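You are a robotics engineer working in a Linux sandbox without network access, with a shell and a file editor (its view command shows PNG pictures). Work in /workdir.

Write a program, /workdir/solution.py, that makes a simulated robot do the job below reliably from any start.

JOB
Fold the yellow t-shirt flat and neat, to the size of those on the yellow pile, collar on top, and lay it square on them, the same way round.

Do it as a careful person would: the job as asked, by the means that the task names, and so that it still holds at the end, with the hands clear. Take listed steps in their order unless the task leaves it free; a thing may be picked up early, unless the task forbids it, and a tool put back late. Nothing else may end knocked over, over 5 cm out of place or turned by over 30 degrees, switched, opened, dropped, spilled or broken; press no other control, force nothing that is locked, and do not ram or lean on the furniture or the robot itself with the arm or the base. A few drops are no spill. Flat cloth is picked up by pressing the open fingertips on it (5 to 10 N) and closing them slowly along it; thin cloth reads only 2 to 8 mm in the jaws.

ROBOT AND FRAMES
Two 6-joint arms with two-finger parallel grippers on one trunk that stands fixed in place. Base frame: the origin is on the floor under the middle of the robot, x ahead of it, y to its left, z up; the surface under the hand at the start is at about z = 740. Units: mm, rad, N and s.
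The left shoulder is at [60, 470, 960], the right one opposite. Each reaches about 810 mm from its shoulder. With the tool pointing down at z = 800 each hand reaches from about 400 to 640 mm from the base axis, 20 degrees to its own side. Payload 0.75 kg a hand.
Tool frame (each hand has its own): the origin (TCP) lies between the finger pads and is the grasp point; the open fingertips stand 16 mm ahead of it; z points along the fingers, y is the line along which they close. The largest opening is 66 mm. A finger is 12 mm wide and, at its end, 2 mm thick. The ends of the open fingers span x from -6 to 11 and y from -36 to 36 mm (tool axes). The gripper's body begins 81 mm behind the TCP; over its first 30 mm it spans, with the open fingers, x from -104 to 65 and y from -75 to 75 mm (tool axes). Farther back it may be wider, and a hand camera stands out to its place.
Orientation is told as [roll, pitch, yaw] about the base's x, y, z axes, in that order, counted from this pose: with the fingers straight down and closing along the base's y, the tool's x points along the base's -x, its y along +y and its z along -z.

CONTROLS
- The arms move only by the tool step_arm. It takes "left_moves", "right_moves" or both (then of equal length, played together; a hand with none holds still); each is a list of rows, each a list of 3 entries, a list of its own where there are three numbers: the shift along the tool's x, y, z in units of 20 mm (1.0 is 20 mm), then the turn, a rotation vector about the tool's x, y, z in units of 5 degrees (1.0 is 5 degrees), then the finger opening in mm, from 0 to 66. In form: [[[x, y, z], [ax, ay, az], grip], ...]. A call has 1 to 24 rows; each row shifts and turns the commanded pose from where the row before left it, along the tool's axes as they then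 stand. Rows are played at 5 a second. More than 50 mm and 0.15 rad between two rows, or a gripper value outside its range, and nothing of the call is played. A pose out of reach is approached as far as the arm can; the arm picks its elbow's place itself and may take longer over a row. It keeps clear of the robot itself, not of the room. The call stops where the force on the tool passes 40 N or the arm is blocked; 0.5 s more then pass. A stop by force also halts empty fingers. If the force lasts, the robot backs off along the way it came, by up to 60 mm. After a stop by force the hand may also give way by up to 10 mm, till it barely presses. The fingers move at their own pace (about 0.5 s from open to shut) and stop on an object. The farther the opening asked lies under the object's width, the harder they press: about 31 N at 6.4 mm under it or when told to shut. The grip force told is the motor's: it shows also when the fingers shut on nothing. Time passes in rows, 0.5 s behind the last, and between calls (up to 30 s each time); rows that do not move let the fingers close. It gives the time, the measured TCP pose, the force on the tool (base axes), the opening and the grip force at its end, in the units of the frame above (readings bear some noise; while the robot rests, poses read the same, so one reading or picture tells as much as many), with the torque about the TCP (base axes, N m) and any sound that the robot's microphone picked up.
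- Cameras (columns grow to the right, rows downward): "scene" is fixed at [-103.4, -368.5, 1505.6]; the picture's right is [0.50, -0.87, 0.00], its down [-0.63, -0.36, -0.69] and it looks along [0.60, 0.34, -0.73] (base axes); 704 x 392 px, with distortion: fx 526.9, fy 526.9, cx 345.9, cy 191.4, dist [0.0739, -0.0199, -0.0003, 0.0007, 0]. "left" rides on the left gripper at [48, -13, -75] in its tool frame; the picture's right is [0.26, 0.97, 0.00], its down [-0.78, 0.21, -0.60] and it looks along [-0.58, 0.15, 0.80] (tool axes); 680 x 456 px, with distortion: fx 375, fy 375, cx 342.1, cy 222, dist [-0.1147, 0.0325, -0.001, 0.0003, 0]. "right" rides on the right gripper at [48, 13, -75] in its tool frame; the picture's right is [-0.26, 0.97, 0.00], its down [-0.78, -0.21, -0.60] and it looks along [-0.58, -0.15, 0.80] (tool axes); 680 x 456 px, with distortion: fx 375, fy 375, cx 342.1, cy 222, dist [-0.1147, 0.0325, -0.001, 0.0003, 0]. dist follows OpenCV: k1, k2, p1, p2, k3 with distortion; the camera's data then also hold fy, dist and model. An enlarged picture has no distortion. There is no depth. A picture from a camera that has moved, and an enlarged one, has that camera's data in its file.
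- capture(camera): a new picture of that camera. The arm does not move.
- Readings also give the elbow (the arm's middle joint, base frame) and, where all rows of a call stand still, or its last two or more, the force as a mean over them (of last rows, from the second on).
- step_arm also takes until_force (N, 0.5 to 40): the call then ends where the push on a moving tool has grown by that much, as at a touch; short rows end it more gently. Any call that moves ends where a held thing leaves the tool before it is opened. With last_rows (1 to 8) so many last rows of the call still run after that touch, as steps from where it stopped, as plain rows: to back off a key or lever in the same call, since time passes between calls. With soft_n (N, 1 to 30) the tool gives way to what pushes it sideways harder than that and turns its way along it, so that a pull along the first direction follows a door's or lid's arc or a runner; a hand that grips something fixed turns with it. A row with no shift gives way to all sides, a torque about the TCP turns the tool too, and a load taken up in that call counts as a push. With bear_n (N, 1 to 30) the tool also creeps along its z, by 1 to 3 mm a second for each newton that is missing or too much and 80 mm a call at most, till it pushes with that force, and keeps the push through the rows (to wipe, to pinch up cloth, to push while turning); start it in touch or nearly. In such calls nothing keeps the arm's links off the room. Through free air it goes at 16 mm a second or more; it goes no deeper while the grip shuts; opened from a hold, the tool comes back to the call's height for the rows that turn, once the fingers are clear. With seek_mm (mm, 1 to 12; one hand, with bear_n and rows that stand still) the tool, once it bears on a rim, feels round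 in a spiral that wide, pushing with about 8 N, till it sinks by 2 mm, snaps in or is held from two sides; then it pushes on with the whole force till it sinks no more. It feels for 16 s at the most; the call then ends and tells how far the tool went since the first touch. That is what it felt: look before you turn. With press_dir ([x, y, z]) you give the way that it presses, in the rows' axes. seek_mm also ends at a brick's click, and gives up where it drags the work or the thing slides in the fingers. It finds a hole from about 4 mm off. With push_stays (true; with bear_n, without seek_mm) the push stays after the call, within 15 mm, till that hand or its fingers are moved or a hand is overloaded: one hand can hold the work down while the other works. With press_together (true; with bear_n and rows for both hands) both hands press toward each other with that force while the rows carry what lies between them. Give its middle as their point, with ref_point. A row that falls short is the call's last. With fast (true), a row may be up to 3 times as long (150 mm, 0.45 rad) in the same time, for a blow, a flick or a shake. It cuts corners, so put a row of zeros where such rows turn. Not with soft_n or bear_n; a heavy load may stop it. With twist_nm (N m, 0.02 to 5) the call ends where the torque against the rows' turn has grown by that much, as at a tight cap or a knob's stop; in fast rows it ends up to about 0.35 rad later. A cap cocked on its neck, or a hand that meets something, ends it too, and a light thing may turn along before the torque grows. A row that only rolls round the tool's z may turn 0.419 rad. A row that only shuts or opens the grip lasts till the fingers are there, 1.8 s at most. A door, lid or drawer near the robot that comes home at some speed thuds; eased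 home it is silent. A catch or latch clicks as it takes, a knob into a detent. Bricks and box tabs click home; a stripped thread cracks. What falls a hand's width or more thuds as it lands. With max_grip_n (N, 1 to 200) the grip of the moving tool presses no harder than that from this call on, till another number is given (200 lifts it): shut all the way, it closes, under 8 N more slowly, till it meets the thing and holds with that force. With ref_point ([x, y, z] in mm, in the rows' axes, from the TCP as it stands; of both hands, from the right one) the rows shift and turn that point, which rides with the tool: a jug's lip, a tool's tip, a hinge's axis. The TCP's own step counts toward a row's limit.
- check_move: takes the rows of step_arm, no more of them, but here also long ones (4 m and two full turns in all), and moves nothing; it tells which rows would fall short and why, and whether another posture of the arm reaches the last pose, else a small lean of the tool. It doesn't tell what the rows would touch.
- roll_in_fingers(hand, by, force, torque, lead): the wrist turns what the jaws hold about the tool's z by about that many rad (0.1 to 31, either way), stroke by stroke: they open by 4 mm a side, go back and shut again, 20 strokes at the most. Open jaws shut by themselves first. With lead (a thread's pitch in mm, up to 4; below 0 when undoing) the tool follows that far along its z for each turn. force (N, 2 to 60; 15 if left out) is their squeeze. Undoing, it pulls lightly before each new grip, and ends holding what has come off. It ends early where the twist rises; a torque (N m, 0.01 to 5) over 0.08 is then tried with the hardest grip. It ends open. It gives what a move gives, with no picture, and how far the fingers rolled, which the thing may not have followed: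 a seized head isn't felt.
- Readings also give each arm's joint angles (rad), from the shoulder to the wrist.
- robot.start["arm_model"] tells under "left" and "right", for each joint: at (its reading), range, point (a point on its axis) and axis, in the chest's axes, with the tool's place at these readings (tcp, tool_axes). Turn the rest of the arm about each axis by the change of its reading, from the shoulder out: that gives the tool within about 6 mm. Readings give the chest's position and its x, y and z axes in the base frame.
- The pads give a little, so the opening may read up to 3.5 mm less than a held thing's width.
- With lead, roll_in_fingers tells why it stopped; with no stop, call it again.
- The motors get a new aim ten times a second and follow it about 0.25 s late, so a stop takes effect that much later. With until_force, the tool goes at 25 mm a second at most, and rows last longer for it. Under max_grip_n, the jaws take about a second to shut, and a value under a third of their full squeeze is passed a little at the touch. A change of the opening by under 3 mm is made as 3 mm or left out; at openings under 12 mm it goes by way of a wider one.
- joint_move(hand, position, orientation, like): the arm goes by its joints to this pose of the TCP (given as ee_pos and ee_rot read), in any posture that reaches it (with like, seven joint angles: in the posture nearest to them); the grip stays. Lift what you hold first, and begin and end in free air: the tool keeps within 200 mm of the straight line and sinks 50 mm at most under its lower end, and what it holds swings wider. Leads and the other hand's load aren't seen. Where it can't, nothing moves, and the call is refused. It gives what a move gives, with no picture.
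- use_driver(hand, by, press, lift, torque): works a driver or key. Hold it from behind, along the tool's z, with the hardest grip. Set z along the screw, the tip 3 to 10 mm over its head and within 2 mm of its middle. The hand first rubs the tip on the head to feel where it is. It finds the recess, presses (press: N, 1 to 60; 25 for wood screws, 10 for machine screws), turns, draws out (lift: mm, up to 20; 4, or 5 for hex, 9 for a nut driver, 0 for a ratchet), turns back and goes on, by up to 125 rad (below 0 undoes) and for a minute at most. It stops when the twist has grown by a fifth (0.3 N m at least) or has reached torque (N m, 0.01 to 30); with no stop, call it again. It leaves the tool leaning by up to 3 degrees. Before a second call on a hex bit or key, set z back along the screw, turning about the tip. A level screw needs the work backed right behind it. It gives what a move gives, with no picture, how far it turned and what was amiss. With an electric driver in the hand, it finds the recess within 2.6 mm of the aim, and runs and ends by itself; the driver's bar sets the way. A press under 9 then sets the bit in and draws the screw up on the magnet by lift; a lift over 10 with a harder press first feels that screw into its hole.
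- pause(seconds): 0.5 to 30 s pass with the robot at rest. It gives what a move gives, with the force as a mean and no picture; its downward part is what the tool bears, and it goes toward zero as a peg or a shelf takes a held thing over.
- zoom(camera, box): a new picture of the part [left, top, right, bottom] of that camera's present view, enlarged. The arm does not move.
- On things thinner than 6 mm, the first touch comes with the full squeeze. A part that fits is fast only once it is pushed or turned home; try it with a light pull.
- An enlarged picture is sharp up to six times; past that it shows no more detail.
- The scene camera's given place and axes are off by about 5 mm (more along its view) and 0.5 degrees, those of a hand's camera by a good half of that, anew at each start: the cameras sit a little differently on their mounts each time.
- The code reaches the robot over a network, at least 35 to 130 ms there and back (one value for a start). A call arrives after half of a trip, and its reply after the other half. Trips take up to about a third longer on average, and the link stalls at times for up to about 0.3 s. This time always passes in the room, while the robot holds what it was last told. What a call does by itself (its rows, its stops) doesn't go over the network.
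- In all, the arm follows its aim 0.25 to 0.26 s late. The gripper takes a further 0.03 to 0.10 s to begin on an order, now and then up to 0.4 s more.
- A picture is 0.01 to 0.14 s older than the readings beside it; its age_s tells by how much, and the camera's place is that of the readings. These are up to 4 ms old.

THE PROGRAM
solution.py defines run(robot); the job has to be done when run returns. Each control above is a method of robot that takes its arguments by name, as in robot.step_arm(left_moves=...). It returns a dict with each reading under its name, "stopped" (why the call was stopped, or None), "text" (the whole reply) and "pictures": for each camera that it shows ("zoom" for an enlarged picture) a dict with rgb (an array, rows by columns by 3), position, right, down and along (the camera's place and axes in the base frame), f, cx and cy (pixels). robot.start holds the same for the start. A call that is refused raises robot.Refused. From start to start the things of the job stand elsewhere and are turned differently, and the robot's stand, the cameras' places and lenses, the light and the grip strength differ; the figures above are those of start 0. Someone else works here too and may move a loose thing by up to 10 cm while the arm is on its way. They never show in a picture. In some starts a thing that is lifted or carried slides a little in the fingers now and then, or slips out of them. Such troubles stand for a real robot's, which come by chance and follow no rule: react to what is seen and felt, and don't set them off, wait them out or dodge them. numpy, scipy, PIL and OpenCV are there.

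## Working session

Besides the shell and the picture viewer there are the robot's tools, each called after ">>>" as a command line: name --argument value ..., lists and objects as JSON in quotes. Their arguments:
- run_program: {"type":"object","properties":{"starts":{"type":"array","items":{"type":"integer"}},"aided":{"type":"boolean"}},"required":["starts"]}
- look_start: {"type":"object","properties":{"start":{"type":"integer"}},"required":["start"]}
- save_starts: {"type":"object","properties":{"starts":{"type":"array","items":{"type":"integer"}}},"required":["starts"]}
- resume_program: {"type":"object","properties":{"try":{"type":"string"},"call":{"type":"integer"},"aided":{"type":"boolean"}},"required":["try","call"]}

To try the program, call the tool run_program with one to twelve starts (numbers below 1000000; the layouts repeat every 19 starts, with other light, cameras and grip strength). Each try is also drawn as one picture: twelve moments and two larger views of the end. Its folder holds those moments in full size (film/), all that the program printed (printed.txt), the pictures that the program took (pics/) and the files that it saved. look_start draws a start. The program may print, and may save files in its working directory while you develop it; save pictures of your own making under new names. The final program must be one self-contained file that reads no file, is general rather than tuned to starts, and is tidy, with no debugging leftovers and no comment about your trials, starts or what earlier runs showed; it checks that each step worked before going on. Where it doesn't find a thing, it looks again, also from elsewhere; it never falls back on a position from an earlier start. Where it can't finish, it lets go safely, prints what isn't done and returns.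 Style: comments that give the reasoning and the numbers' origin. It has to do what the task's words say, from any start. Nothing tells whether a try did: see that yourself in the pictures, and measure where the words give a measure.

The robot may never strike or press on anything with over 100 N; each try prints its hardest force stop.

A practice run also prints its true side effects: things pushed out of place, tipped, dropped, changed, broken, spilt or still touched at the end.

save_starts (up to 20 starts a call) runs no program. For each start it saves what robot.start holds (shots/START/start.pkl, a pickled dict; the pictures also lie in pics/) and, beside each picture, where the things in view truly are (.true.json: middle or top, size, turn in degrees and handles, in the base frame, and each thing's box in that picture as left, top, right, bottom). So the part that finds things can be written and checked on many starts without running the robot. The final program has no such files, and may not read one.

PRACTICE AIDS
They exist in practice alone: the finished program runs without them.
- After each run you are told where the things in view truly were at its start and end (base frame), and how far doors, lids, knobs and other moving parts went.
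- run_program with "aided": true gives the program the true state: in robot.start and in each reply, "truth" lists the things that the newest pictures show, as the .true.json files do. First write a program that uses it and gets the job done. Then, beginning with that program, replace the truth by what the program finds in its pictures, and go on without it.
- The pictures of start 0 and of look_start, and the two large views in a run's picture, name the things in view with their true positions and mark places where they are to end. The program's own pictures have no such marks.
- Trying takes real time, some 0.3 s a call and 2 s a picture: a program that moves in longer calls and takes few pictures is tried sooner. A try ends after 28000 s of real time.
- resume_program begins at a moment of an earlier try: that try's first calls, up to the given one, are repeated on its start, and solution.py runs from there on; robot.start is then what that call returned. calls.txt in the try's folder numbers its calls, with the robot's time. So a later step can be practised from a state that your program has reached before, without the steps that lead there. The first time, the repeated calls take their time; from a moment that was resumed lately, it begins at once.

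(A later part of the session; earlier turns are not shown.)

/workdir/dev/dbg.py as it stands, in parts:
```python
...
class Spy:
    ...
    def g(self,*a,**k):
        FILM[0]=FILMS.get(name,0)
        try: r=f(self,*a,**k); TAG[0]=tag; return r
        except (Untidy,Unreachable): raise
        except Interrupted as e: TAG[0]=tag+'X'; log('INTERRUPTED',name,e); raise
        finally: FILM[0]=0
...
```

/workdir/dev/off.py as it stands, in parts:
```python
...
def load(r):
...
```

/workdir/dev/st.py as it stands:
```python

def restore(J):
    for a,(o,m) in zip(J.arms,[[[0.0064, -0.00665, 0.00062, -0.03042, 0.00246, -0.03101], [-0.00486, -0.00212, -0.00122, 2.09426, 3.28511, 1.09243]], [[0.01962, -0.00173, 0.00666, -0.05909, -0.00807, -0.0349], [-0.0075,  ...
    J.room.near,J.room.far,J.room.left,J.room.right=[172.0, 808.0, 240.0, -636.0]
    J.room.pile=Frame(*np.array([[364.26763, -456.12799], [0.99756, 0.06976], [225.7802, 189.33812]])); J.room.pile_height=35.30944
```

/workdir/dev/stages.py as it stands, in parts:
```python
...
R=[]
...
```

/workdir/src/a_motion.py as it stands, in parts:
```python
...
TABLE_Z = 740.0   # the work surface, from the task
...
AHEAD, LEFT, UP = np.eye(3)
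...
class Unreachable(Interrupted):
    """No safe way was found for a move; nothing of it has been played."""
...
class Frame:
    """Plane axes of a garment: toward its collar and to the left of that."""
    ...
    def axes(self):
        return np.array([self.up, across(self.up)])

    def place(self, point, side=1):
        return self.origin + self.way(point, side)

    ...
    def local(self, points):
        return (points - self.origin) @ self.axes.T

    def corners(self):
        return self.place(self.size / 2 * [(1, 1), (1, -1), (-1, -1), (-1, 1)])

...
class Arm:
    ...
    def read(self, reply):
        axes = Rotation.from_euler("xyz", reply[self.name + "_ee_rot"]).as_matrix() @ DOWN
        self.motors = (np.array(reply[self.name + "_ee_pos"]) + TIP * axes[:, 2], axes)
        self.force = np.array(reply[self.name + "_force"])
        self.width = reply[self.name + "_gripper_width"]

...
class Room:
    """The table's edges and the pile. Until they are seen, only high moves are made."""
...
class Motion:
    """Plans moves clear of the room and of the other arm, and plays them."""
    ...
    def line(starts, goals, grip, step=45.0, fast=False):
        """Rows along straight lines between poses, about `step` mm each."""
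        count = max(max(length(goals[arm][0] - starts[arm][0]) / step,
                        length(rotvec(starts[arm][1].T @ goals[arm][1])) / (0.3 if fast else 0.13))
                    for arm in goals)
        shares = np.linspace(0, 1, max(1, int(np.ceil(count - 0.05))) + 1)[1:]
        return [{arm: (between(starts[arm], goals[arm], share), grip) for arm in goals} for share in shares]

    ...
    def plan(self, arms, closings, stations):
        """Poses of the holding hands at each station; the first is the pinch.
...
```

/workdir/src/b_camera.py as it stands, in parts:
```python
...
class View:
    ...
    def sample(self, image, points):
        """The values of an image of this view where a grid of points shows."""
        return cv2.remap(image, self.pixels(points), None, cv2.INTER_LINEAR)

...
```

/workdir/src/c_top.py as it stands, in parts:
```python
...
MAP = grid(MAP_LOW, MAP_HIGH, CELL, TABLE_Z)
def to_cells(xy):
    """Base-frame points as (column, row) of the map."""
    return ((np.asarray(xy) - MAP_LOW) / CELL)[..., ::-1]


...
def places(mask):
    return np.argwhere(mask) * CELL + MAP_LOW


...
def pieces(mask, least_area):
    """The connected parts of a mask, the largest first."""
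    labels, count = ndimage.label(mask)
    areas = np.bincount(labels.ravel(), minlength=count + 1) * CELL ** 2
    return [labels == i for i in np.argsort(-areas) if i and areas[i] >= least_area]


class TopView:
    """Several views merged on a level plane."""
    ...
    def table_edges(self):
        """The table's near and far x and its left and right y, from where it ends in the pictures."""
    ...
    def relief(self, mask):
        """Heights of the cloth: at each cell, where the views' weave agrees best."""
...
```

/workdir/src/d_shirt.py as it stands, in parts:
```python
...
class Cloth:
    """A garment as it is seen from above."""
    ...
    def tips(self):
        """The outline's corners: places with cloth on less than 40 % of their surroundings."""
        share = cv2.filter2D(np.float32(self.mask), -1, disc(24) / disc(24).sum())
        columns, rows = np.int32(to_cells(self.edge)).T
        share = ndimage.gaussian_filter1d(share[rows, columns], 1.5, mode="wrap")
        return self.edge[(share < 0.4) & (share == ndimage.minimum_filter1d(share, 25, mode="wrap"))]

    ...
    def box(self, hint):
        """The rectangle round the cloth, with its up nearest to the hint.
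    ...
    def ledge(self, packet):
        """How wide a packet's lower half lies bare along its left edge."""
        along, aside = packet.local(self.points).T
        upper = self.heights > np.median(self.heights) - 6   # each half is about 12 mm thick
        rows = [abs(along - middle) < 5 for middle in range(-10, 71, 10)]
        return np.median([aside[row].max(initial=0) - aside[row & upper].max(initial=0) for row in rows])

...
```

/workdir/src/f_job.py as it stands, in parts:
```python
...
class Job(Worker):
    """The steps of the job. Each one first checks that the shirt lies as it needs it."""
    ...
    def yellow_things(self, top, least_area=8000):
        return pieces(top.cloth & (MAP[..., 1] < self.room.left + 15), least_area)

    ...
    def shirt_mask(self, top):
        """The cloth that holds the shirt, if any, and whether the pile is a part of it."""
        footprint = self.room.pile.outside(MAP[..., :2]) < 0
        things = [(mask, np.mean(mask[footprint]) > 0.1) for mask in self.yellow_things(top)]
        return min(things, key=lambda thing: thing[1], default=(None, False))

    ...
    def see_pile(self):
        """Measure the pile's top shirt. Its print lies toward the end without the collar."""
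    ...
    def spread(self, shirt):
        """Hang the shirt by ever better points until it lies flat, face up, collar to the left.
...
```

View /workdir/pics/a.jpg

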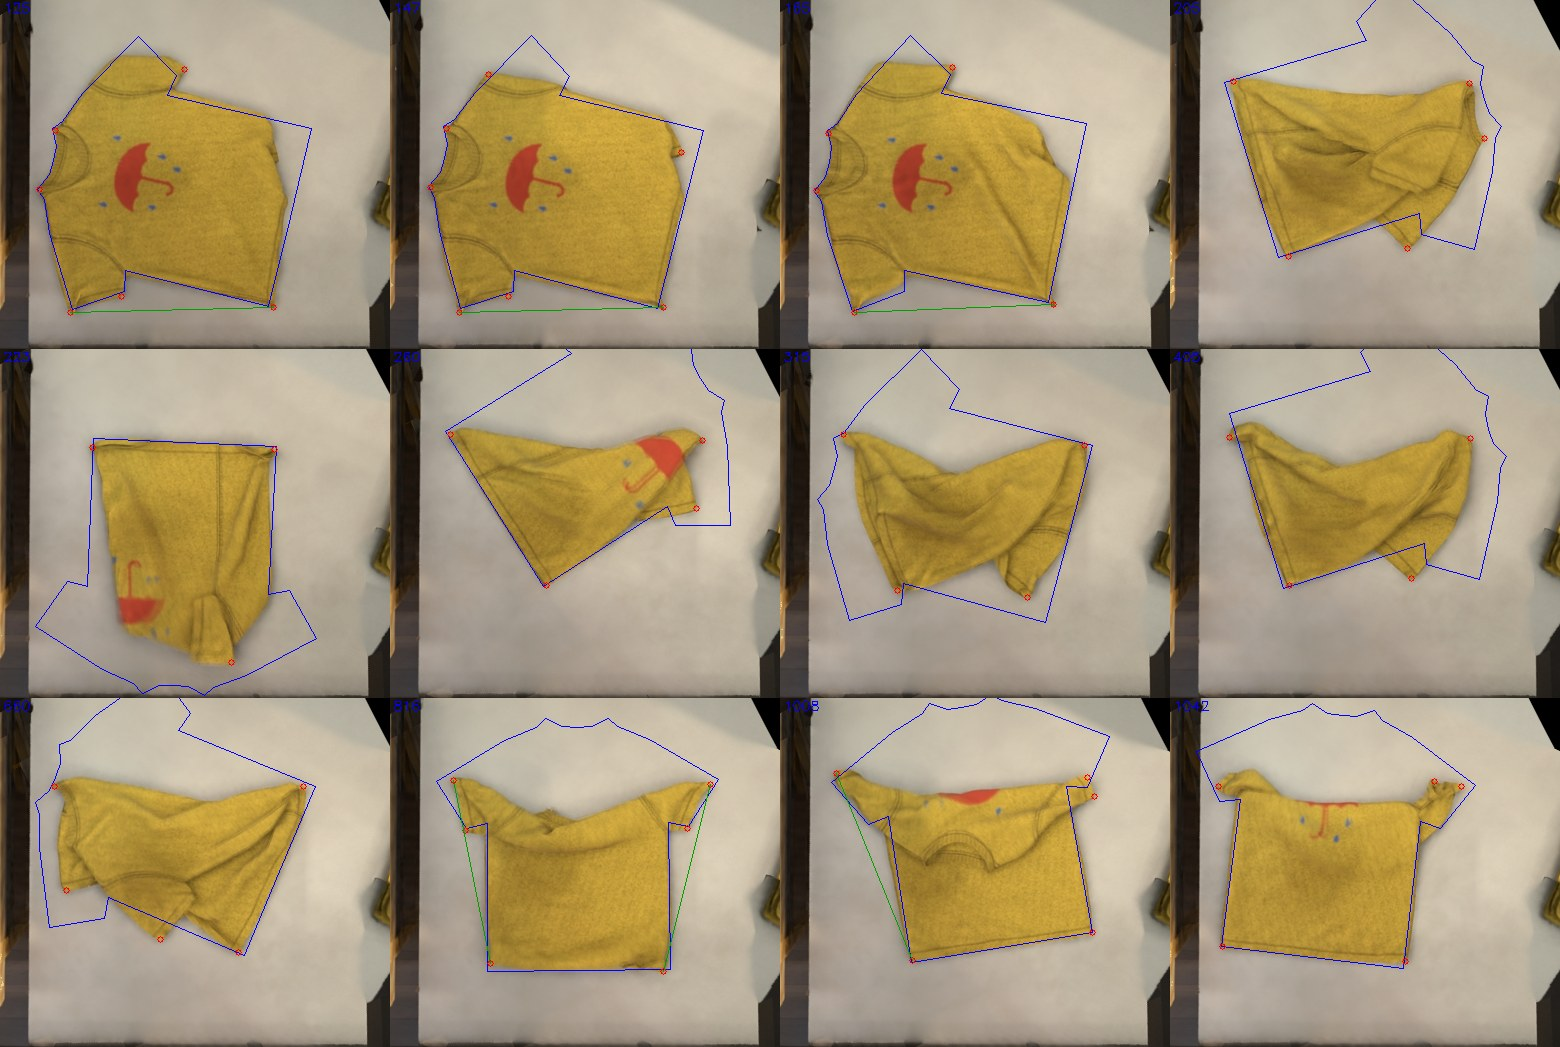

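```bash
cd /workdir && grep -n -i "stop" runs/055_start2002/calls.txt | head; sed -n 100,128p runs/055_start2002/calls.txt | cut -c1-110; sed -n 1,25p dev/meas.py; cat dev/state.py
```

```text
100 128.0 s step_arm
101 130.0 s step_arm
102 134.5 s step_arm
103 134.6 s capture
104 134.7 s capture
105 136.1 s step_arm
106 136.1 s capture
107 136.2 s capture
108 136.4 s capture
109 144.0 s step_arm
110 144.9 s step_arm
111 145.0 s capture
112 146.3 s step_arm
113 147.1 s step_arm
114 147.9 s step_arm
115 148.7 s step_arm
116 150.8 s step_arm
117 151.8 s step_arm
118 157.2 s step_arm
119 159.0 s step_arm
120 161.0 s step_arm
121 165.4 s step_arm
122 165.5 s capture
123 165.6 s capture
124 166.9 s step_arm
125 167.0 s capture
126 167.1 s capture
127 167.3 s capture
128 173.5 s step_arm
import sys; a=sys.argv; sys.argv=a[:1]; __name__='x'; exec(open('/workdir/dev/off.py').read())
T=[]; ALL=a[1]=='all'
for r in sum([sorted(glob.glob('/workdir/runs/'+x+'*')) for x in a[2:]],[]):
    V,looks=load(r); J=Job.__new__(Job); J.room=room=Room()
    first=[i for i,(n,v) in enumerate(V) if v is None][0]
    G=[]  # groups of close views
    sc=[i for i,(n,v) in enumerate(V) if n in [l[0] for l in looks]]
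    for i in sc:
        g=V[i+1:i+5]
        if len(g)==4 and all(v and v.arm.name=='right' for _,v in g): G.append((V[i][0],[v for _,v in g]))
    pv=[v for _,v in V[first-8:first-4]]; top=TopView(pv,35); m=min(J.yellow_things(top,25000),key=lambda m:places(m)[:,1].mean()); P=Cloth(m,top.red,top.relief(m))
    room.pile,room.pile_height=P.box(AHEAD[:2]),np.median(P.heights); J.look_closely=lambda s,h:TopView(pv,h); J.see_pile(); pile=room.pile
    for n,vs in G if ALL else G[-1:]:
        top=TopView(vs,room.pile_height+15); mask,joined=J.shirt_mask(top)
        if not joined: continue
        H=top.relief(mask); parts=J.without_pile(mask,H)
        if not parts: continue
        C=Cloth(parts[0],top.red,H); b=C.box(AHEAD[:2]+pile.up); out=[]; log=lambda *x:out.append(x)
        try: J.neat_packet(C); why=''
        except Untidy as e: why=str(e)
        miss=np.abs(pile.local(b.corners())-pile.local(pile.corners())).max()
        print(r.split('start')[-1],n,'pile',pile.size.round(),'size',b.size.round(),'off',pile.local(b.origin).round(),'turn %.0f'%np.degrees(angle_from(pile.up,b.up)),'miss %.0f'%miss,'bulge %.0f'%(max(out[0][6]) if out else -1),'lump %.0f'%C.lump,'H',(np.percentile(C.heights,[50,96])-room.pile_height-5).round(),'print',(b.local(C.red.mean(0))-(b.size[0]/2-144,0)).round(),why)
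        pickle.dump((C.mask,top.red,H,b,pile,room.pile_height) if 0 else (C.mask,top.red,H,vars(b),vars(pile),room.pile_height),open('/tmp/pk_%s_%d.pkl'%(r.split('start')[-1],n),'wb'))
        hh=room.pile_height+22; im=mosaic(vs,hh,low=pile.origin-170,high=pile.origin+170)[:340,:340,::-1].copy(); px=lambda p:np.int32(np.round((p-pile.origin+170)[:,::-1]))
        cv2.polylines(im,[px(pile.corners())],True,(0,0,255),1); cv2.polylines(im,[px(C.edge)],True,(255,0,0),1)
import sys,pickle,numpy as np
d=pickle.load(open(f'/workdir/runs/{sys.argv[1]}/state.pkl','rb')); L=lambda x:np.round(np.array(x,float),5).tolist()
open('/workdir/dev/st.py','w').write(f'''
def restore(J):
    for a,(o,m) in zip(J.arms,{L(d['off'])}): a.offset=np.array(o); a.mount=np.array(m)
    J.room.near,J.room.far,J.room.left,J.room.right={L(d['room'])}
    J.room.pile=Frame(*np.array({L(d['pile'])})); J.room.pile_height={L(d['h'])}
''')
```

```bash
cd /workdir && cat > dev/offjob.py <<'EOF'
import sys; a=sys.argv; sys.argv=a[:1]; __name__='x'; exec(open('/workdir/dev/off.py').read())
def offjob(r):
    V,looks=load('/workdir/runs/'+r); J=Job.__new__(Job); J.room=room=Room()
    first=[i for i,(n,v) in enumerate(V) if v is None][0]
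    vs=[v for _,v in V[:first-8]]; vs=vs[:4]+vs[-2:]
    room.near,room.far,room.left,room.right=TopView(vs).table_edges()
    pv=[v for _,v in V[first-8:first-4]]; top=TopView(pv,35); m=min(J.yellow_things(top,25000),key=lambda m:places(m)[:,1].mean()); P=Cloth(m,top.red,top.relief(m))
    room.pile,room.pile_height=P.box(AHEAD[:2]),np.median(P.heights); J.look_closely=lambda s,h:TopView(pv,h); J.see_pile()
    M=J.motion=Motion.__new__(Motion); M.room=room; M.arms=J.arms=[V[0][1].arm,V[1][1].arm]; J.left,J.right=J.arms
    J.blind_moves=J.side_moves=J.mishaps=0
    pickle.dump(dict(off=[(a.offset,a.mount) for a in J.arms],room=(room.near,room.far,room.left,room.right),pile=(room.pile.origin,room.pile.up,room.pile.size),h=room.pile_height),open('/workdir/runs/'+r+'/state.pkl','wb'))
    def mc(options,**k):
        for i,o in enumerate(options):
            try: g,st,p=J.plan([o]); print('   ok option',i,[x.spot.round() for x in g.values()],[np.round(s.tips[-1]).astype(int).tolist() for s in o[1]]); return
            except Unreachable: print('   no',i,[x.spot.round() for x in o[0]])
        raise Unreachable('x')
    J.move_cloth=mc
    def shirt(n):
        top=TopView(dict(looks)[n]); m,_=J.shirt_mask(top); return Cloth(m,top.red,top.relief(m))
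    return J,shirt,looks
EOF
cat > /tmp/t.py <<'EOF'
exec(open('/workdir/dev/offjob.py').read())
J,shirt,looks=offjob('055_start2002'); print(J.room)
for n,b,s in ((105,2,0),(125,0,1),(147,0,2),(165,0,3),(816,2,0),(1008,2,0),(1042,2,0),(1077,2,0)):
    print(n); J.blind_moves,J.side_moves=b,s; J.spread(shirt(n))
EOF
python3 /tmp/t.py; awk '$1>=800 && $1<=835' runs/055_start2002/calls.txt | tr '\n' ';'
```

```text
Room(near=np.float64(176.0), far=np.float64(860.0), left=np.float64(188.0), right=np.float64(-690.0), pile=Frame(origin=array([ 459.6041837 , -502.11507999]), up=array([ 0.94832366, -0.31730466]), size=array([225.13598258, 188.53688065])), pile_height=np.float32(34.180645))
105
   ok option 0 [array([439., 109.]), array([ 330., -166.])] [[330, -166, 100], [300, -215, 375], [605, -215, 375], [570, -215, 340], [474, -215, 110], [315, -215, 40], [250, -215, 10]]
125
   ok option 0 [array([245., 114.]), array([ 252., -215.])] [[252, -215, 100], [300, -215, 375], [605, -215, 375], [485, -215, 110], [315, -215, 40], [250, -215, 10]]
147
   ok option 0 [array([245., 116.]), array([ 251., -213.])] [[251, -213, 100], [300, -215, 375], [605, -215, 375], [545, -215, 315], [467, -215, 110], [315, -215, 40], [250, -215, 10]]
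165
   no 0 [array([435., 163.])]
   no 1 [array([435., 163.])]
   no 2 [array([435., 163.])]
   no 3 [array([641.,  63.])]
   no 4 [array([641.,  63.])]
   no 5 [array([641.,  63.])]
   no 6 [array([638.,  41.])]
   no 7 [array([638.,  41.])]
   no 8 [array([638.,  41.])]
   no 9 [array([636.,   7.])]
   no 10 [array([636.,   7.])]
   no 11 [array([636.,   7.])]
   no 12 [array([637., -33.])]
   no 13 [array([637., -33.])]
   no 14 [array([637., -33.])]
   no 15 [array([581., 106.])]
   no 16 [array([581., 106.])]
   no 17 [array([581., 106.])]
   no 18 [array([533., 141.])]
   no 19 [array([533., 141.])]
   no 20 [array([533., 141.])]
   no 21 [array([518., 140.])]
   no 22 [array([518., 140.])]
   no 23 [array([518., 140.])]
   ok option 24 [array([ 548., -165.])] [[548, -165, 300], [600, -210, 470], [440, -40, 210], [300, 110, 12]]
816
   no 0 [array([612., 120.]), array([319.,  59.])]
   no 1 [array([612., 120.]), array([319.,  59.])]
   ok option 2 [array([612., 120.]), array([319.,  59.])] [[319, 59, 100], [505, -245, 375], [280, -245, 375], [315, -245, 340], [410, -245, 110], [490, -245, 40], [555, -245, 10]]
1008
   no 0 [array([624., 133.]), array([328.,   8.])]
   no 1 [array([624., 133.]), array([328.,   8.])]
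   no 2 [array([624., 133.]), array([328.,   8.])]
   no 0 [array([622., 133.]), array([328.,   8.])]
   no 1 [array([622., 133.]), array([328.,   8.])]
   no 2 [array([622., 133.]), array([328.,   8.])]
   no 0 [array([592.,  59.])]
   no 1 [array([592.,  59.])]
   no 2 [array([592.,  59.])]
   no 3 [array([623., 134.])]
   no 4 [array([623., 134.])]
   no 5 [array([623., 134.])]
   no 6 [array([618., 117.])]
   no 7 [array([618., 117.])]
   no 8 [array([618., 117.])]
   no 9 [array([599., 105.])]
   no 10 [array([599., 105.])]
   no 11 [array([599., 105.])]
   no 12 [array([597.,  85.])]
   no 13 [array([597.,  85.])]
   no 14 [array([597.,  85.])]
   ok option 15 [array([ 606., -258.])] [[606, -258, 300], [600, -210, 470], [440, -40, 210], [300, 110, 12]]
1042
   ok option 0 [array([ 570., -153.])] [[570, -153, 300], [600, -210, 470], [440, -40, 210], [300, 110, 12]]
1077
   ok option 0 [array([317., -72.]), array([ 602., -223.])] [[602, -223, 100], [300, -215, 375], [605, -215, 375], [570, -215, 340], [474, -215, 110], [315, -215, 40], [250, -215, 10]]
800 1243.8 s capture;801 1244.0 s capture;802 1249.2 s step_arm;803 1250.2 s step_arm;804 1250.2 s capture;805 1251.6 s step_arm;806 1252.4 s step_arm;807 1253.2 s step_arm;808 1255.3 s step_arm;809 1256.3 s step_arm;810 1261.7 s step_arm;811 1264.5 s step_arm;812 1266.6 s step_arm;813 1268.8 s step_arm;814 1268.9 s capture;815 1269.0 s capture;816 1270.3 s step_arm;817 1270.4 s capture;818 1270.5 s capture;819 1270.7 s capture;820 1276.3 s step_arm;821 1277.3 s step_arm;822 1277.3 s capture;823 1278.7 s step_arm;824 1279.5 s step_arm;825 1280.3 s step_arm;826 1281.1 s step_arm;827 1283.3 s step_arm;828 1284.8 s step_arm;829 1290.2 s step_arm;830 1291.8 s step_arm;831 1293.8 s step_arm;832 1295.9 s step_arm;833 1295.9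 s capture;834 1296.0 s capture;835 1297.4 s step_arm;
```

```bash
cd /workdir && cat > /tmp/t.py <<'EOF'
import numpy as np,pickle,glob
D={2000:((522,-367),-103,(614,-383),(593,-337),(594,-382),(506,-363)),2001:((488,-444),-117,(570,-484),(564,-435),(551,-475),(473,-432)),2002:((462,-498),-109,(561,-523),(535,-515),(520,-578),(454,-495)),
2003:((360,-463),-116,(453,-500),(463,-465),(440,-513),(359,-452)),2004:((369,-387),-79,(458,-360),(445,-359),(471,-423),(355,-383)),2005:((335,-489),-86,(433,-471),(417,-427),(413,-481),(324,-485)),
2006:((341,-536),-81,(431,-512),(432,-482),(419,-541),(333,-534)),2007:((346,-441),-59,(427,-384),(416,-369),(431,-407),(341,-445)),2008:((530,-413),-101,(628,-411),(639,-373),(606,-450),(521,-417)),
2009:((413,-460),-84,(500,-433),(489,-406),(497,-470),(395,-455)),2010:((484,-454),-99,(566,-482),(573,-469),(579,-512),(470,-450)),2011:((408,-484),-86,(498,-483),(497,-421),(478,-499),(396,-482))}
for k,(o,t,*P) in D.items():
    a=np.radians(t+90); R=np.array([[np.cos(a),np.sin(a)],[-np.sin(a),np.cos(a)]])
    m=pickle.load(open(sorted(glob.glob(f'/tmp/pk_{k}_*.pkl'))[-1],'rb')); b,p=m[3],m[4]
    Rb=np.array([b['up'],[-b['up'][1],b['up'][0]]])
    print(k,((np.array(P)-o)@R.T).round().astype(int).tolist(),'seen pile err',((p['origin']-o)@R.T).round(),round(np.degrees(np.arctan2(p['up'][1],p['up'][0]))-t-90),'collar in packet',((np.array(P[0])-b['origin']+(p['origin']-o))@Rb.T).round())
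EOF
python3 /tmp/t.py; cat dev/stages.py | head -20
```

```text
2000 [[93, 5], [62, 45], [74, 2], [-16, 0]] seen pile err [-1. -2.] 1 collar in packet [98. -0.]
2001 [[91, 2], [64, 43], [70, 1], [-19, 4]] seen pile err [-0.  1.] 0 collar in packet [95. -0.]
2002 [[102, 9], [75, 8], [81, -57], [-9, 0]] seen pile err [-1. -5.] 0 collar in packet [100.   4.]
2003 [[100, 8], [93, 43], [94, -10], [-6, 9]] seen pile err [-2. -3.] 0 collar in packet [96.  3.]
2004 [[93, 10], [80, 13], [93, -55], [-13, 7]] seen pile err [-1.  2.] 2 collar in packet [95.  7.]
2005 [[99, 11], [86, 56], [78, 3], [-11, 5]] seen pile err [-4.  2.] 2 collar in packet [98.  2.]
2006 [[93, 10], [98, 39], [76, -17], [-8, 3]] seen pile err [-3. -3.] 0 collar in packet [90. 15.]
2007 [[99, 7], [97, 26], [90, -15], [-6, -1]] seen pile err [-3.  1.] 0 collar in packet [97. 11.]
2008 [[96, 21], [99, 60], [82, -22], [-8, -6]] seen pile err [ 6. -3.] 1 collar in packet [93. 25.]
2009 [[89, 18], [81, 46], [82, -19], [-17, 7]] seen pile err [ 5. -1.] 2 collar in packet [96.  8.]
2010 [[85, -15], [90, -1], [103, -42], [-14, 2]] seen pile err [-6. -8.] 0 collar in packet [ 90. -11.]
2011 [[90, -5], [93, 57], [69, -20], [-12, 3]] seen pile err [-4. -4.] 0 collar in packet [ 91. -10.]
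import sys; a=sys.argv; sys.argv=a[:1]; __name__='x'; exec(open('/workdir/dev/off.py').read())
R=[]
def tile(vs,C,H,b,w,h,hh,base=0):
    uv=np.stack(np.meshgrid(np.arange(h/2,-h/2,-1.0),np.arange(w/2,-w/2,-1.0),indexing='ij'),-1); xy=b.place(uv)
    im=mosaic(vs,hh,low=b.origin-260,high=b.origin+260)[...,::-1].copy(); im=cv2.remap(im,np.float32((xy-b.origin+260)[...,::-1]),None,1)
    hm=cv2.remap(np.float32((H-base)*C.mask),np.float32(to_cells(xy)),None,1); hm=cv2.applyColorMap(np.uint8(np.clip(hm/55,0,1)*255),cv2.COLORMAP_TURBO)
    t=np.hstack([im,hm]); return cv2.resize(t,(t.shape[1]*235//h,235),interpolation=cv2.INTER_AREA)
for r in sum([sorted(glob.glob('/workdir/runs/'+x+'*')) for x in a[1:]],[]):
    V,looks=load(r); S=[]
    for n,vs in looks[::-1]:
        top=TopView(vs); m=[m for m in pieces(top.cloth&(MAP[...,1]<190),25000) if places(m)[:,1].mean()>-300]
        if not m: continue
        H=top.relief(m[0]); C=Cloth(m[0],top.red,H); b=C.box(AHEAD[:2]); strip=b.size.max()>380
        S.append(tile(vs,C,H,b,230,470 if strip else 260,8 if strip else 20))
        if strip: break
    t=np.hstack([S[-1],S[-2],S[0]]); cv2.putText(t,r.split('start')[-1],(3,12),0,0.45,(255,0,0),1); R.append(t)
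cv2.imwrite('/workdir/pics/a.jpg',np.vstack(R),[1,90])
```

```bash
cd /workdir && python3 dev/stages.py 055_start && python3 - <<'EOF'
import cv2,numpy as np
a=cv2.imread('/workdir/pics/a.jpg'); h=a.shape[0]//2; b=np.hstack([a[:h],a[h:]]); cv2.imwrite('/workdir/pics/a.jpg',cv2.resize(b,None,fx=0.85,fy=0.85,interpolation=cv2.INTER_AREA),[1,90])
EOF
cp pics/a.jpg pics/b.jpg; python3 dev/meas.py all 055_start | cut -d' ' -f1,2,6-
```

```text
2000 298 size [223. 191.] off [-2. -4.] turn 2 miss 10 bulge 2 lump 23 H [27. 50.] print [  3. -20.] 
2000 320 size [221. 193.] off [-5. -3.] turn 4 miss 14 bulge 3 lump 8 H [27. 35.] print [  3. -17.] 
2001 280 size [227. 200.] off [-1. -3.] turn 1 miss 10 bulge 3 lump 17 H [26. 42.] print [  1. -19.] 
2001 302 size [225. 201.] off [-4. -2.] turn 3 miss 13 bulge 3 lump 9 H [25. 34.] print [  2. -14.] 
2002 1220 size [227. 196.] off [ 2. -4.] turn 4 miss 15 bulge 5 lump 14 H [28. 41.] print [-1. -9.] 
2002 1244 size [223. 200.] off [-3. -1.] turn 5 miss 15 bulge 6 lump 7 H [26. 33.] print [ 1. -3.] 
2002 1269 size [226. 196.] off [ 2. -1.] turn 2 miss 9 bulge 8 lump 10 H [26. 35.] print [ 1. -2.] 
2003 262 size [218. 201.] off [4. 4.] turn -1 miss 13 bulge 4 lump 18 H [26. 43.] print [ -4. -20.] 
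2003 283 size [219. 201.] off [3. 5.] turn -1 miss 14 bulge 5 lump 12 H [25. 37.] print [ -5. -19.] 
2003 304 size [218. 201.] off [4. 6.] turn -2 miss 15 bulge 4 lump 9 H [25. 34.] print [ -5. -18.] 
2004 262 size [217. 188.] off [-2.  5.] turn 2 miss 10 bulge 2 lump 14 H [27. 40.] print [-3.  2.] 
2004 286 size [217. 191.] off [-6. 13.] turn 2 miss 16 bulge 3 lump 7 H [25. 33.] print [-5.  5.] 
2004 310 size [216. 196.] off [-2.  1.] turn -1 miss 9 bulge 4 lump 8 H [26. 35.] print [-1.  4.] 
2005 258 size [220. 211.] off [-1. -2.] turn 2 miss 16 bulge 4 lump 12 H [24. 36.] print [ -6. -20.] 
2005 279 size [219. 209.] off [-2.  2.] turn 2 miss 15 bulge 3 lump 12 H [24. 35.] print [ -2. -18.] 
2005 304 size [222. 207.] off [ 0. -1.] turn 1 miss 13 bulge 3 lump 12 H [24. 34.] print [ -4. -18.] 
2005 327 size [219. 205.] off [2. 5.] turn 1 miss 14 bulge 7 lump 12 H [23. 35.] print [  1. -10.] 
2006 303 size [215. 203.] off [  5. -10.] turn -7 miss 30 bulge 5 lump 19 H [26. 44.] print [ -2. -18.] 
2006 326 size [216. 198.] off [ 2. -1.] turn -2 miss 11 bulge 3 lump 19 H [26. 43.] print [ -1. -14.] 
2006 349 size [219. 198.] off [1. 0.] turn -4 miss 11 bulge 5 lump 9 H [26. 35.] print [-4. -9.] 
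2007 277 size [220. 195.] off [ 2. -3.] turn -1 miss 8 bulge 3 lump 8 H [25. 33.] print [-8. -7.] 
2008 266 size [218. 197.] off [ 4. -6.] turn -0 miss 11 bulge 5 lump 21 H [28. 47.] print [ 0. -8.] 
2008 290 size [218. 203.] off [  2. -10.] turn -2 miss 20 bulge 11 lump 12 H [26. 37.] print [ 0. -8.] 
2008 315 size [220. 203.] off [ 2. -4.] turn -2 miss 13 bulge 7 lump 12 H [26. 37.] print [-2. -7.] 
2009 268 size [216. 197.] off [-5.  2.] turn 2 miss 13 bulge 2 lump 11 H [24. 35.] print [ -1. -13.] 
2009 291 size [218. 194.] off [-6.  4.] turn 2 miss 13 bulge 2 lump 6 H [24. 31.] print [-2. -7.] 
2010 262 size [219. 188.] off [-4. -4.] turn -1 miss 8 bulge 3 lump 12 H [27. 38.] print [-11.  -6.] 
2010 285 size [220. 188.] off [-5. -3.] turn -1 miss 9 bulge 3 lump 7 H [26. 33.] print [-12.  -4.] 
2011 261 size [214. 200.] off [-4.  5.] turn 4 miss 17 bulge 2 lump 10 H [25. 34.] print [ -5. -15.] 
2011 286 size [214. 207.] off [-2.  1.] turn 1 miss 12 bulge 3 lump 10 H [25. 35.] print [ -0. -16.] 
2011 307 size [216. 207.] off [-1.  1.] turn 2 miss 14 bulge 3 lump 8 H [25. 33.] print [ -1. -14.] 
```

View /workdir/pics/b.jpg

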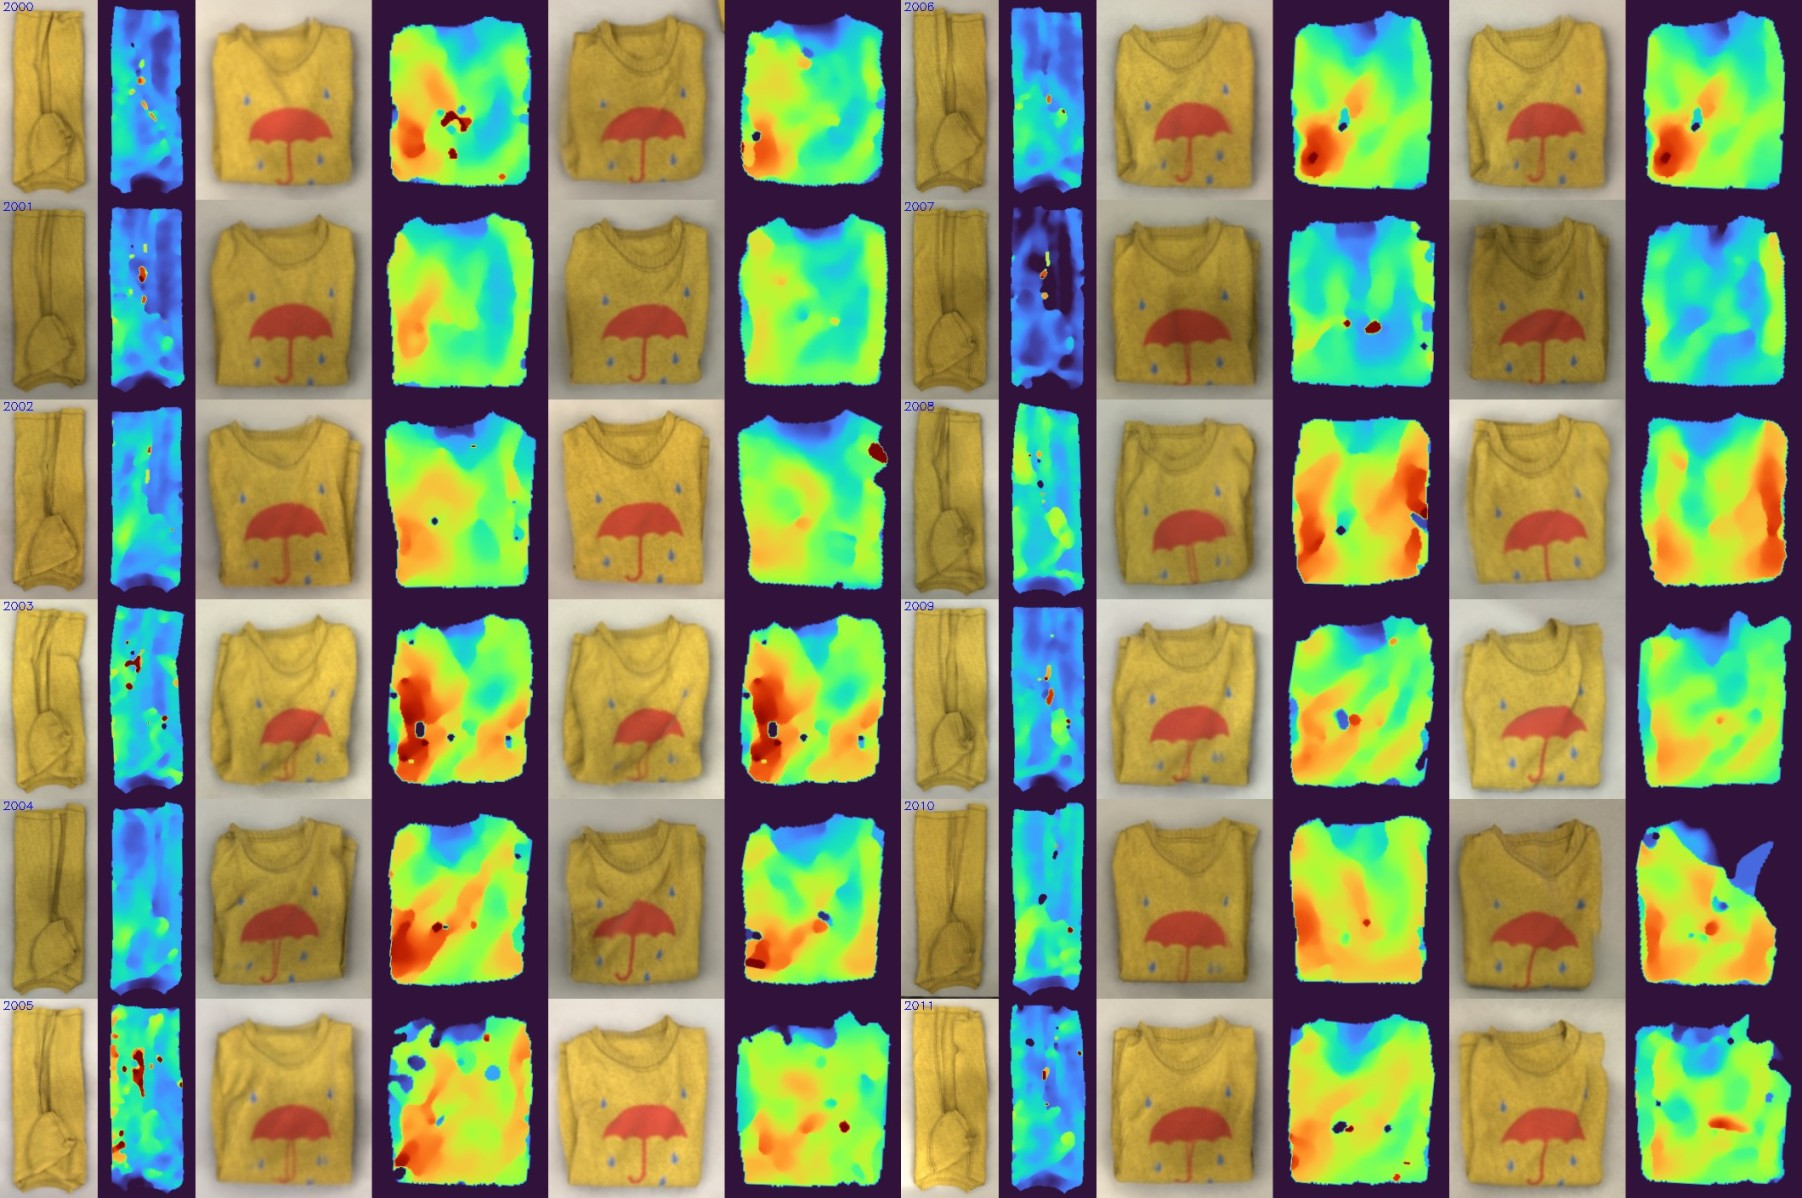

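```bash
cd /workdir && cat > dev/big.py <<'EOF'
import sys; a=sys.argv; sys.argv=a[:1]; __name__='x'; exec(open('/workdir/dev/off.py').read())
T=[]
for k in a[2:]:
    V,looks=load(f'/workdir/runs/{a[1]}_start{k}'); vs=[v for _,v in V[-4:]]
    fs=sorted(glob.glob(f'/tmp/pk_{k}_*.pkl'),key=lambda f:int(f[:-4].split('_')[-1])); L=[]
    for f in fs:
        m,red,H,b,p,h=pickle.load(open(f,'rb')); b,p=Frame(**b),Frame(**p); C=Cloth(m,red,H); L.append(round(C.ledge(b)))
    print(k,'ledge',L)
    uv=np.stack(np.meshgrid(np.arange(130,-130,-.5),np.arange(130,-130,-.5),indexing='ij'),-1); xy=p.place(uv)
    e=p.place((30,90)); v=min(vs,key=lambda v:abs((v.position[:2]-e)@p.axes[1]))
    im=v.sample(v.rgb,np.dstack([xy,np.full(xy.shape[:2],TABLE_Z+h+22)]))[...,::-1].copy()
    im=np.uint8(np.clip((im/ np.percentile(im,99))**1.3*255,0,255))
    cv2.polylines(im,[np.int32((130-p.local(p.corners())[:,::-1])*2)],True,(0,0,255),1)
    for y in range(100,500,80):
        for x in range(20,140,20): cv2.line(im,(x,y),(x,y+5),(255,0,0),1)
    cv2.putText(im,k,(3,12),0,0.45,(255,0,0),1); T.append(im)
while len(T)%3: T.append(T[0]*0)
cv2.imwrite('/workdir/pics/a.jpg',np.vstack([np.hstack(T[i:i+3]) for i in range(0,len(T),3)]),[1,90])
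EOF
python3 dev/big.py 055 2000 2001 2003 2005 2008 2011
```

```text
2000 ledge [1, 0]
2001 ledge [0, 0]
2003 ledge [0, 0, 0]
2005 ledge [19, 13, 30, 4]
2008 ledge [20, 16, 11]
2011 ledge [1, 12, 8]
```

View /workdir/pics/a.jpg

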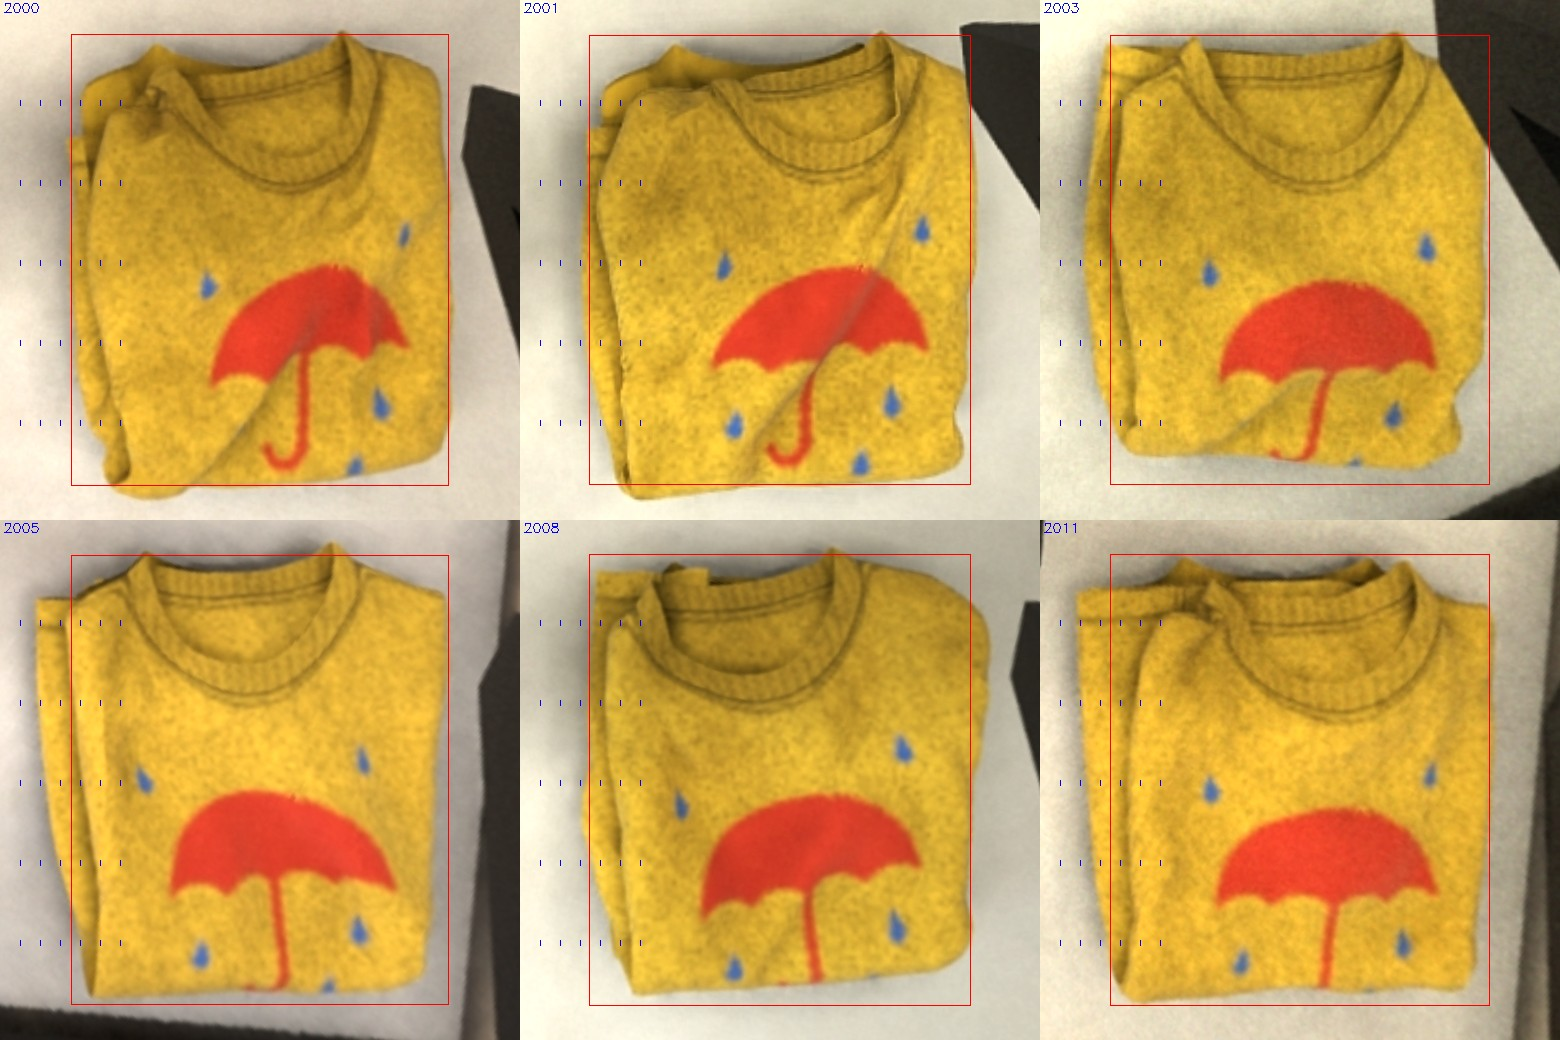

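```bash
cd /workdir && cat > dev/seam.py <<'EOF'
import sys; a=sys.argv; sys.argv=a[:1]; __name__='x'; exec(open('/workdir/dev/off.py').read())
# cache: per try, list of (tag, views, plane height, box)
OUT={}
for r in sorted(glob.glob('/workdir/runs/'+a[1]+'*')):
    k=r.split('start')[-1]; V,looks=load(r); idx={n:i for i,(n,v) in enumerate(V)}; S=[]
    for n,vs in looks[::-1]:
        if os.path.exists(f'/tmp/pk_{k}_{n}.pkl'):
            m,red,H,b,p,h=pickle.load(open(f'/tmp/pk_{k}_{n}.pkl','rb')); S.append(('pile',n,[v for _,v in V[idx[n]+1:idx[n]+5]],h+15,Frame(**b),Cloth(m,red,H))); continue
        top=TopView(vs); m=[m for m in pieces(top.cloth&(MAP[...,1]<190),25000) if places(m)[:,1].mean()>-300]
        if not m: continue
        H=top.relief(m[0]); C=Cloth(m[0],top.red,H); b=C.box(AHEAD[:2])
        if b.size.max()>380: break
        S.append(('table',n,vs,10,b,C))
    S=S[::-1]; S=[S[0]]+[s for s in S if s[0]=='pile']
    O=[]
    for tag,n,vs,h,b,C in S:
        uv=np.stack(np.meshgrid(np.arange(125,-125,-1.),np.arange(125,-125,-1.),indexing='ij'),-1); xy=b.place(uv); P=np.dstack([xy,np.full(xy.shape[:2],TABLE_Z+h)])
        O.append((tag,n,[v.sample(v.rgb,P) for v in vs],[b.local(v.position[:2]) for v in vs],cv2.remap(np.uint8(C.mask),np.float32(to_cells(xy)),None,0),b.size,b.local(C.red.mean(0))))
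    OUT[k]=O; print(k,[(o[5].round().tolist(),round(o[5][1]/2-o[6][1])) for o in O])
pickle.dump(OUT,open(f'/tmp/seam_{a[1][:3]}.pkl','wb'))
EOF
python3 dev/meas.py all 050_start >/dev/null; python3 dev/seam.py 055_start; python3 dev/seam.py 050_start; cat > /tmp/v.py <<'EOF'
import pickle,cv2,numpy as np,sys
O=pickle.load(open(f'/tmp/seam_{sys.argv[1]}.pkl','rb')); T=[]
for k,L in O.items():
    for tag,n,ims,eyes,m,size,pr in (L[0],L[1],L[-1]):
        X=np.float32(ims); ok=(X[...,0]>1.4*X[...,2])&(X[...,0]>50)
        im=(X*ok[...,None]).sum(0)/np.maximum(ok.sum(0),1)[...,None]*m[...,None]
        im=np.uint8(np.clip((im/np.percentile(im,99))**1.6*255,0,255))[...,::-1].copy(); cv2.putText(im,k,(3,12),0,0.45,(255,255,255),1); T.append(im[:,12:-12])
cv2.imwrite('/workdir/pics/a.jpg',np.vstack([np.hstack(T[i:i+9]) for i in range(0,len(T),9)]),[1,90])
EOF
python3 /tmp/v.py 055
```

```text
2000 [([224.0, 183.0], 99), ([223.0, 191.0], 116), ([221.0, 193.0], 113)]
2001 [([226.0, 189.0], 105), ([227.0, 200.0], 119), ([225.0, 201.0], 115)]
2002 [([228.0, 194.0], 99), ([227.0, 196.0], 107), ([223.0, 200.0], 103), ([226.0, 196.0], 100)]
2003 [([222.0, 188.0], 108), ([218.0, 201.0], 121), ([219.0, 201.0], 120), ([218.0, 201.0], 119)]
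2004 [([224.0, 185.0], 87), ([217.0, 188.0], 92), ([217.0, 191.0], 90), ([216.0, 196.0], 94)]
2005 [([225.0, 187.0], 104), ([220.0, 211.0], 126), ([219.0, 209.0], 122), ([222.0, 207.0], 122), ([219.0, 205.0], 112)]
2006 [([230.0, 182.0], 99), ([215.0, 203.0], 119), ([216.0, 198.0], 113), ([219.0, 198.0], 108)]
2007 [([225.0, 189.0], 97), ([220.0, 195.0], 105)]
2008 [([223.0, 179.0], 93), ([218.0, 197.0], 107), ([218.0, 203.0], 109), ([220.0, 203.0], 108)]
2009 [([227.0, 188.0], 102), ([216.0, 197.0], 112), ([218.0, 194.0], 104)]
2010 [([218.0, 184.0], 94), ([219.0, 188.0], 99), ([220.0, 188.0], 98)]
2011 [([222.0, 189.0], 102), ([214.0, 200.0], 115), ([214.0, 207.0], 120), ([216.0, 207.0], 118)]
1000 [([216.0, 190.0], 101), ([218.0, 205.0], 116), ([216.0, 205.0], 110)]
1001 [([225.0, 191.0], 103), ([218.0, 209.0], 126), ([219.0, 202.0], 115), ([218.0, 202.0], 114)]
1002 [([219.0, 189.0], 100), ([217.0, 210.0], 121), ([221.0, 209.0], 119)]
1003 [([219.0, 189.0], 100), ([215.0, 200.0], 112)]
1004 [([226.0, 186.0], 106), ([219.0, 194.0], 119), ([217.0, 194.0], 117)]
1005 [([231.0, 192.0], 107), ([232.0, 202.0], 114), ([230.0, 203.0], 113)]
1006 [([217.0, 172.0], 84), ([219.0, 195.0], 103), ([213.0, 194.0], 96)]
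1007 [([222.0, 189.0], 116), ([218.0, 206.0], 136), ([215.0, 208.0], 135), ([216.0, 207.0], 133)]
1008 [([224.0, 184.0], 95), ([227.0, 188.0], 98)]
1009 [([222.0, 182.0], 94), ([214.0, 198.0], 103), ([212.0, 202.0], 105)]
1010 [([222.0, 174.0], 91), ([223.0, 189.0], 100), ([221.0, 190.0], 102)]
1011 [([225.0, 199.0], 105), ([227.0, 212.0], 120), ([220.0, 204.0], 119), ([219.0, 210.0], 121)]
```

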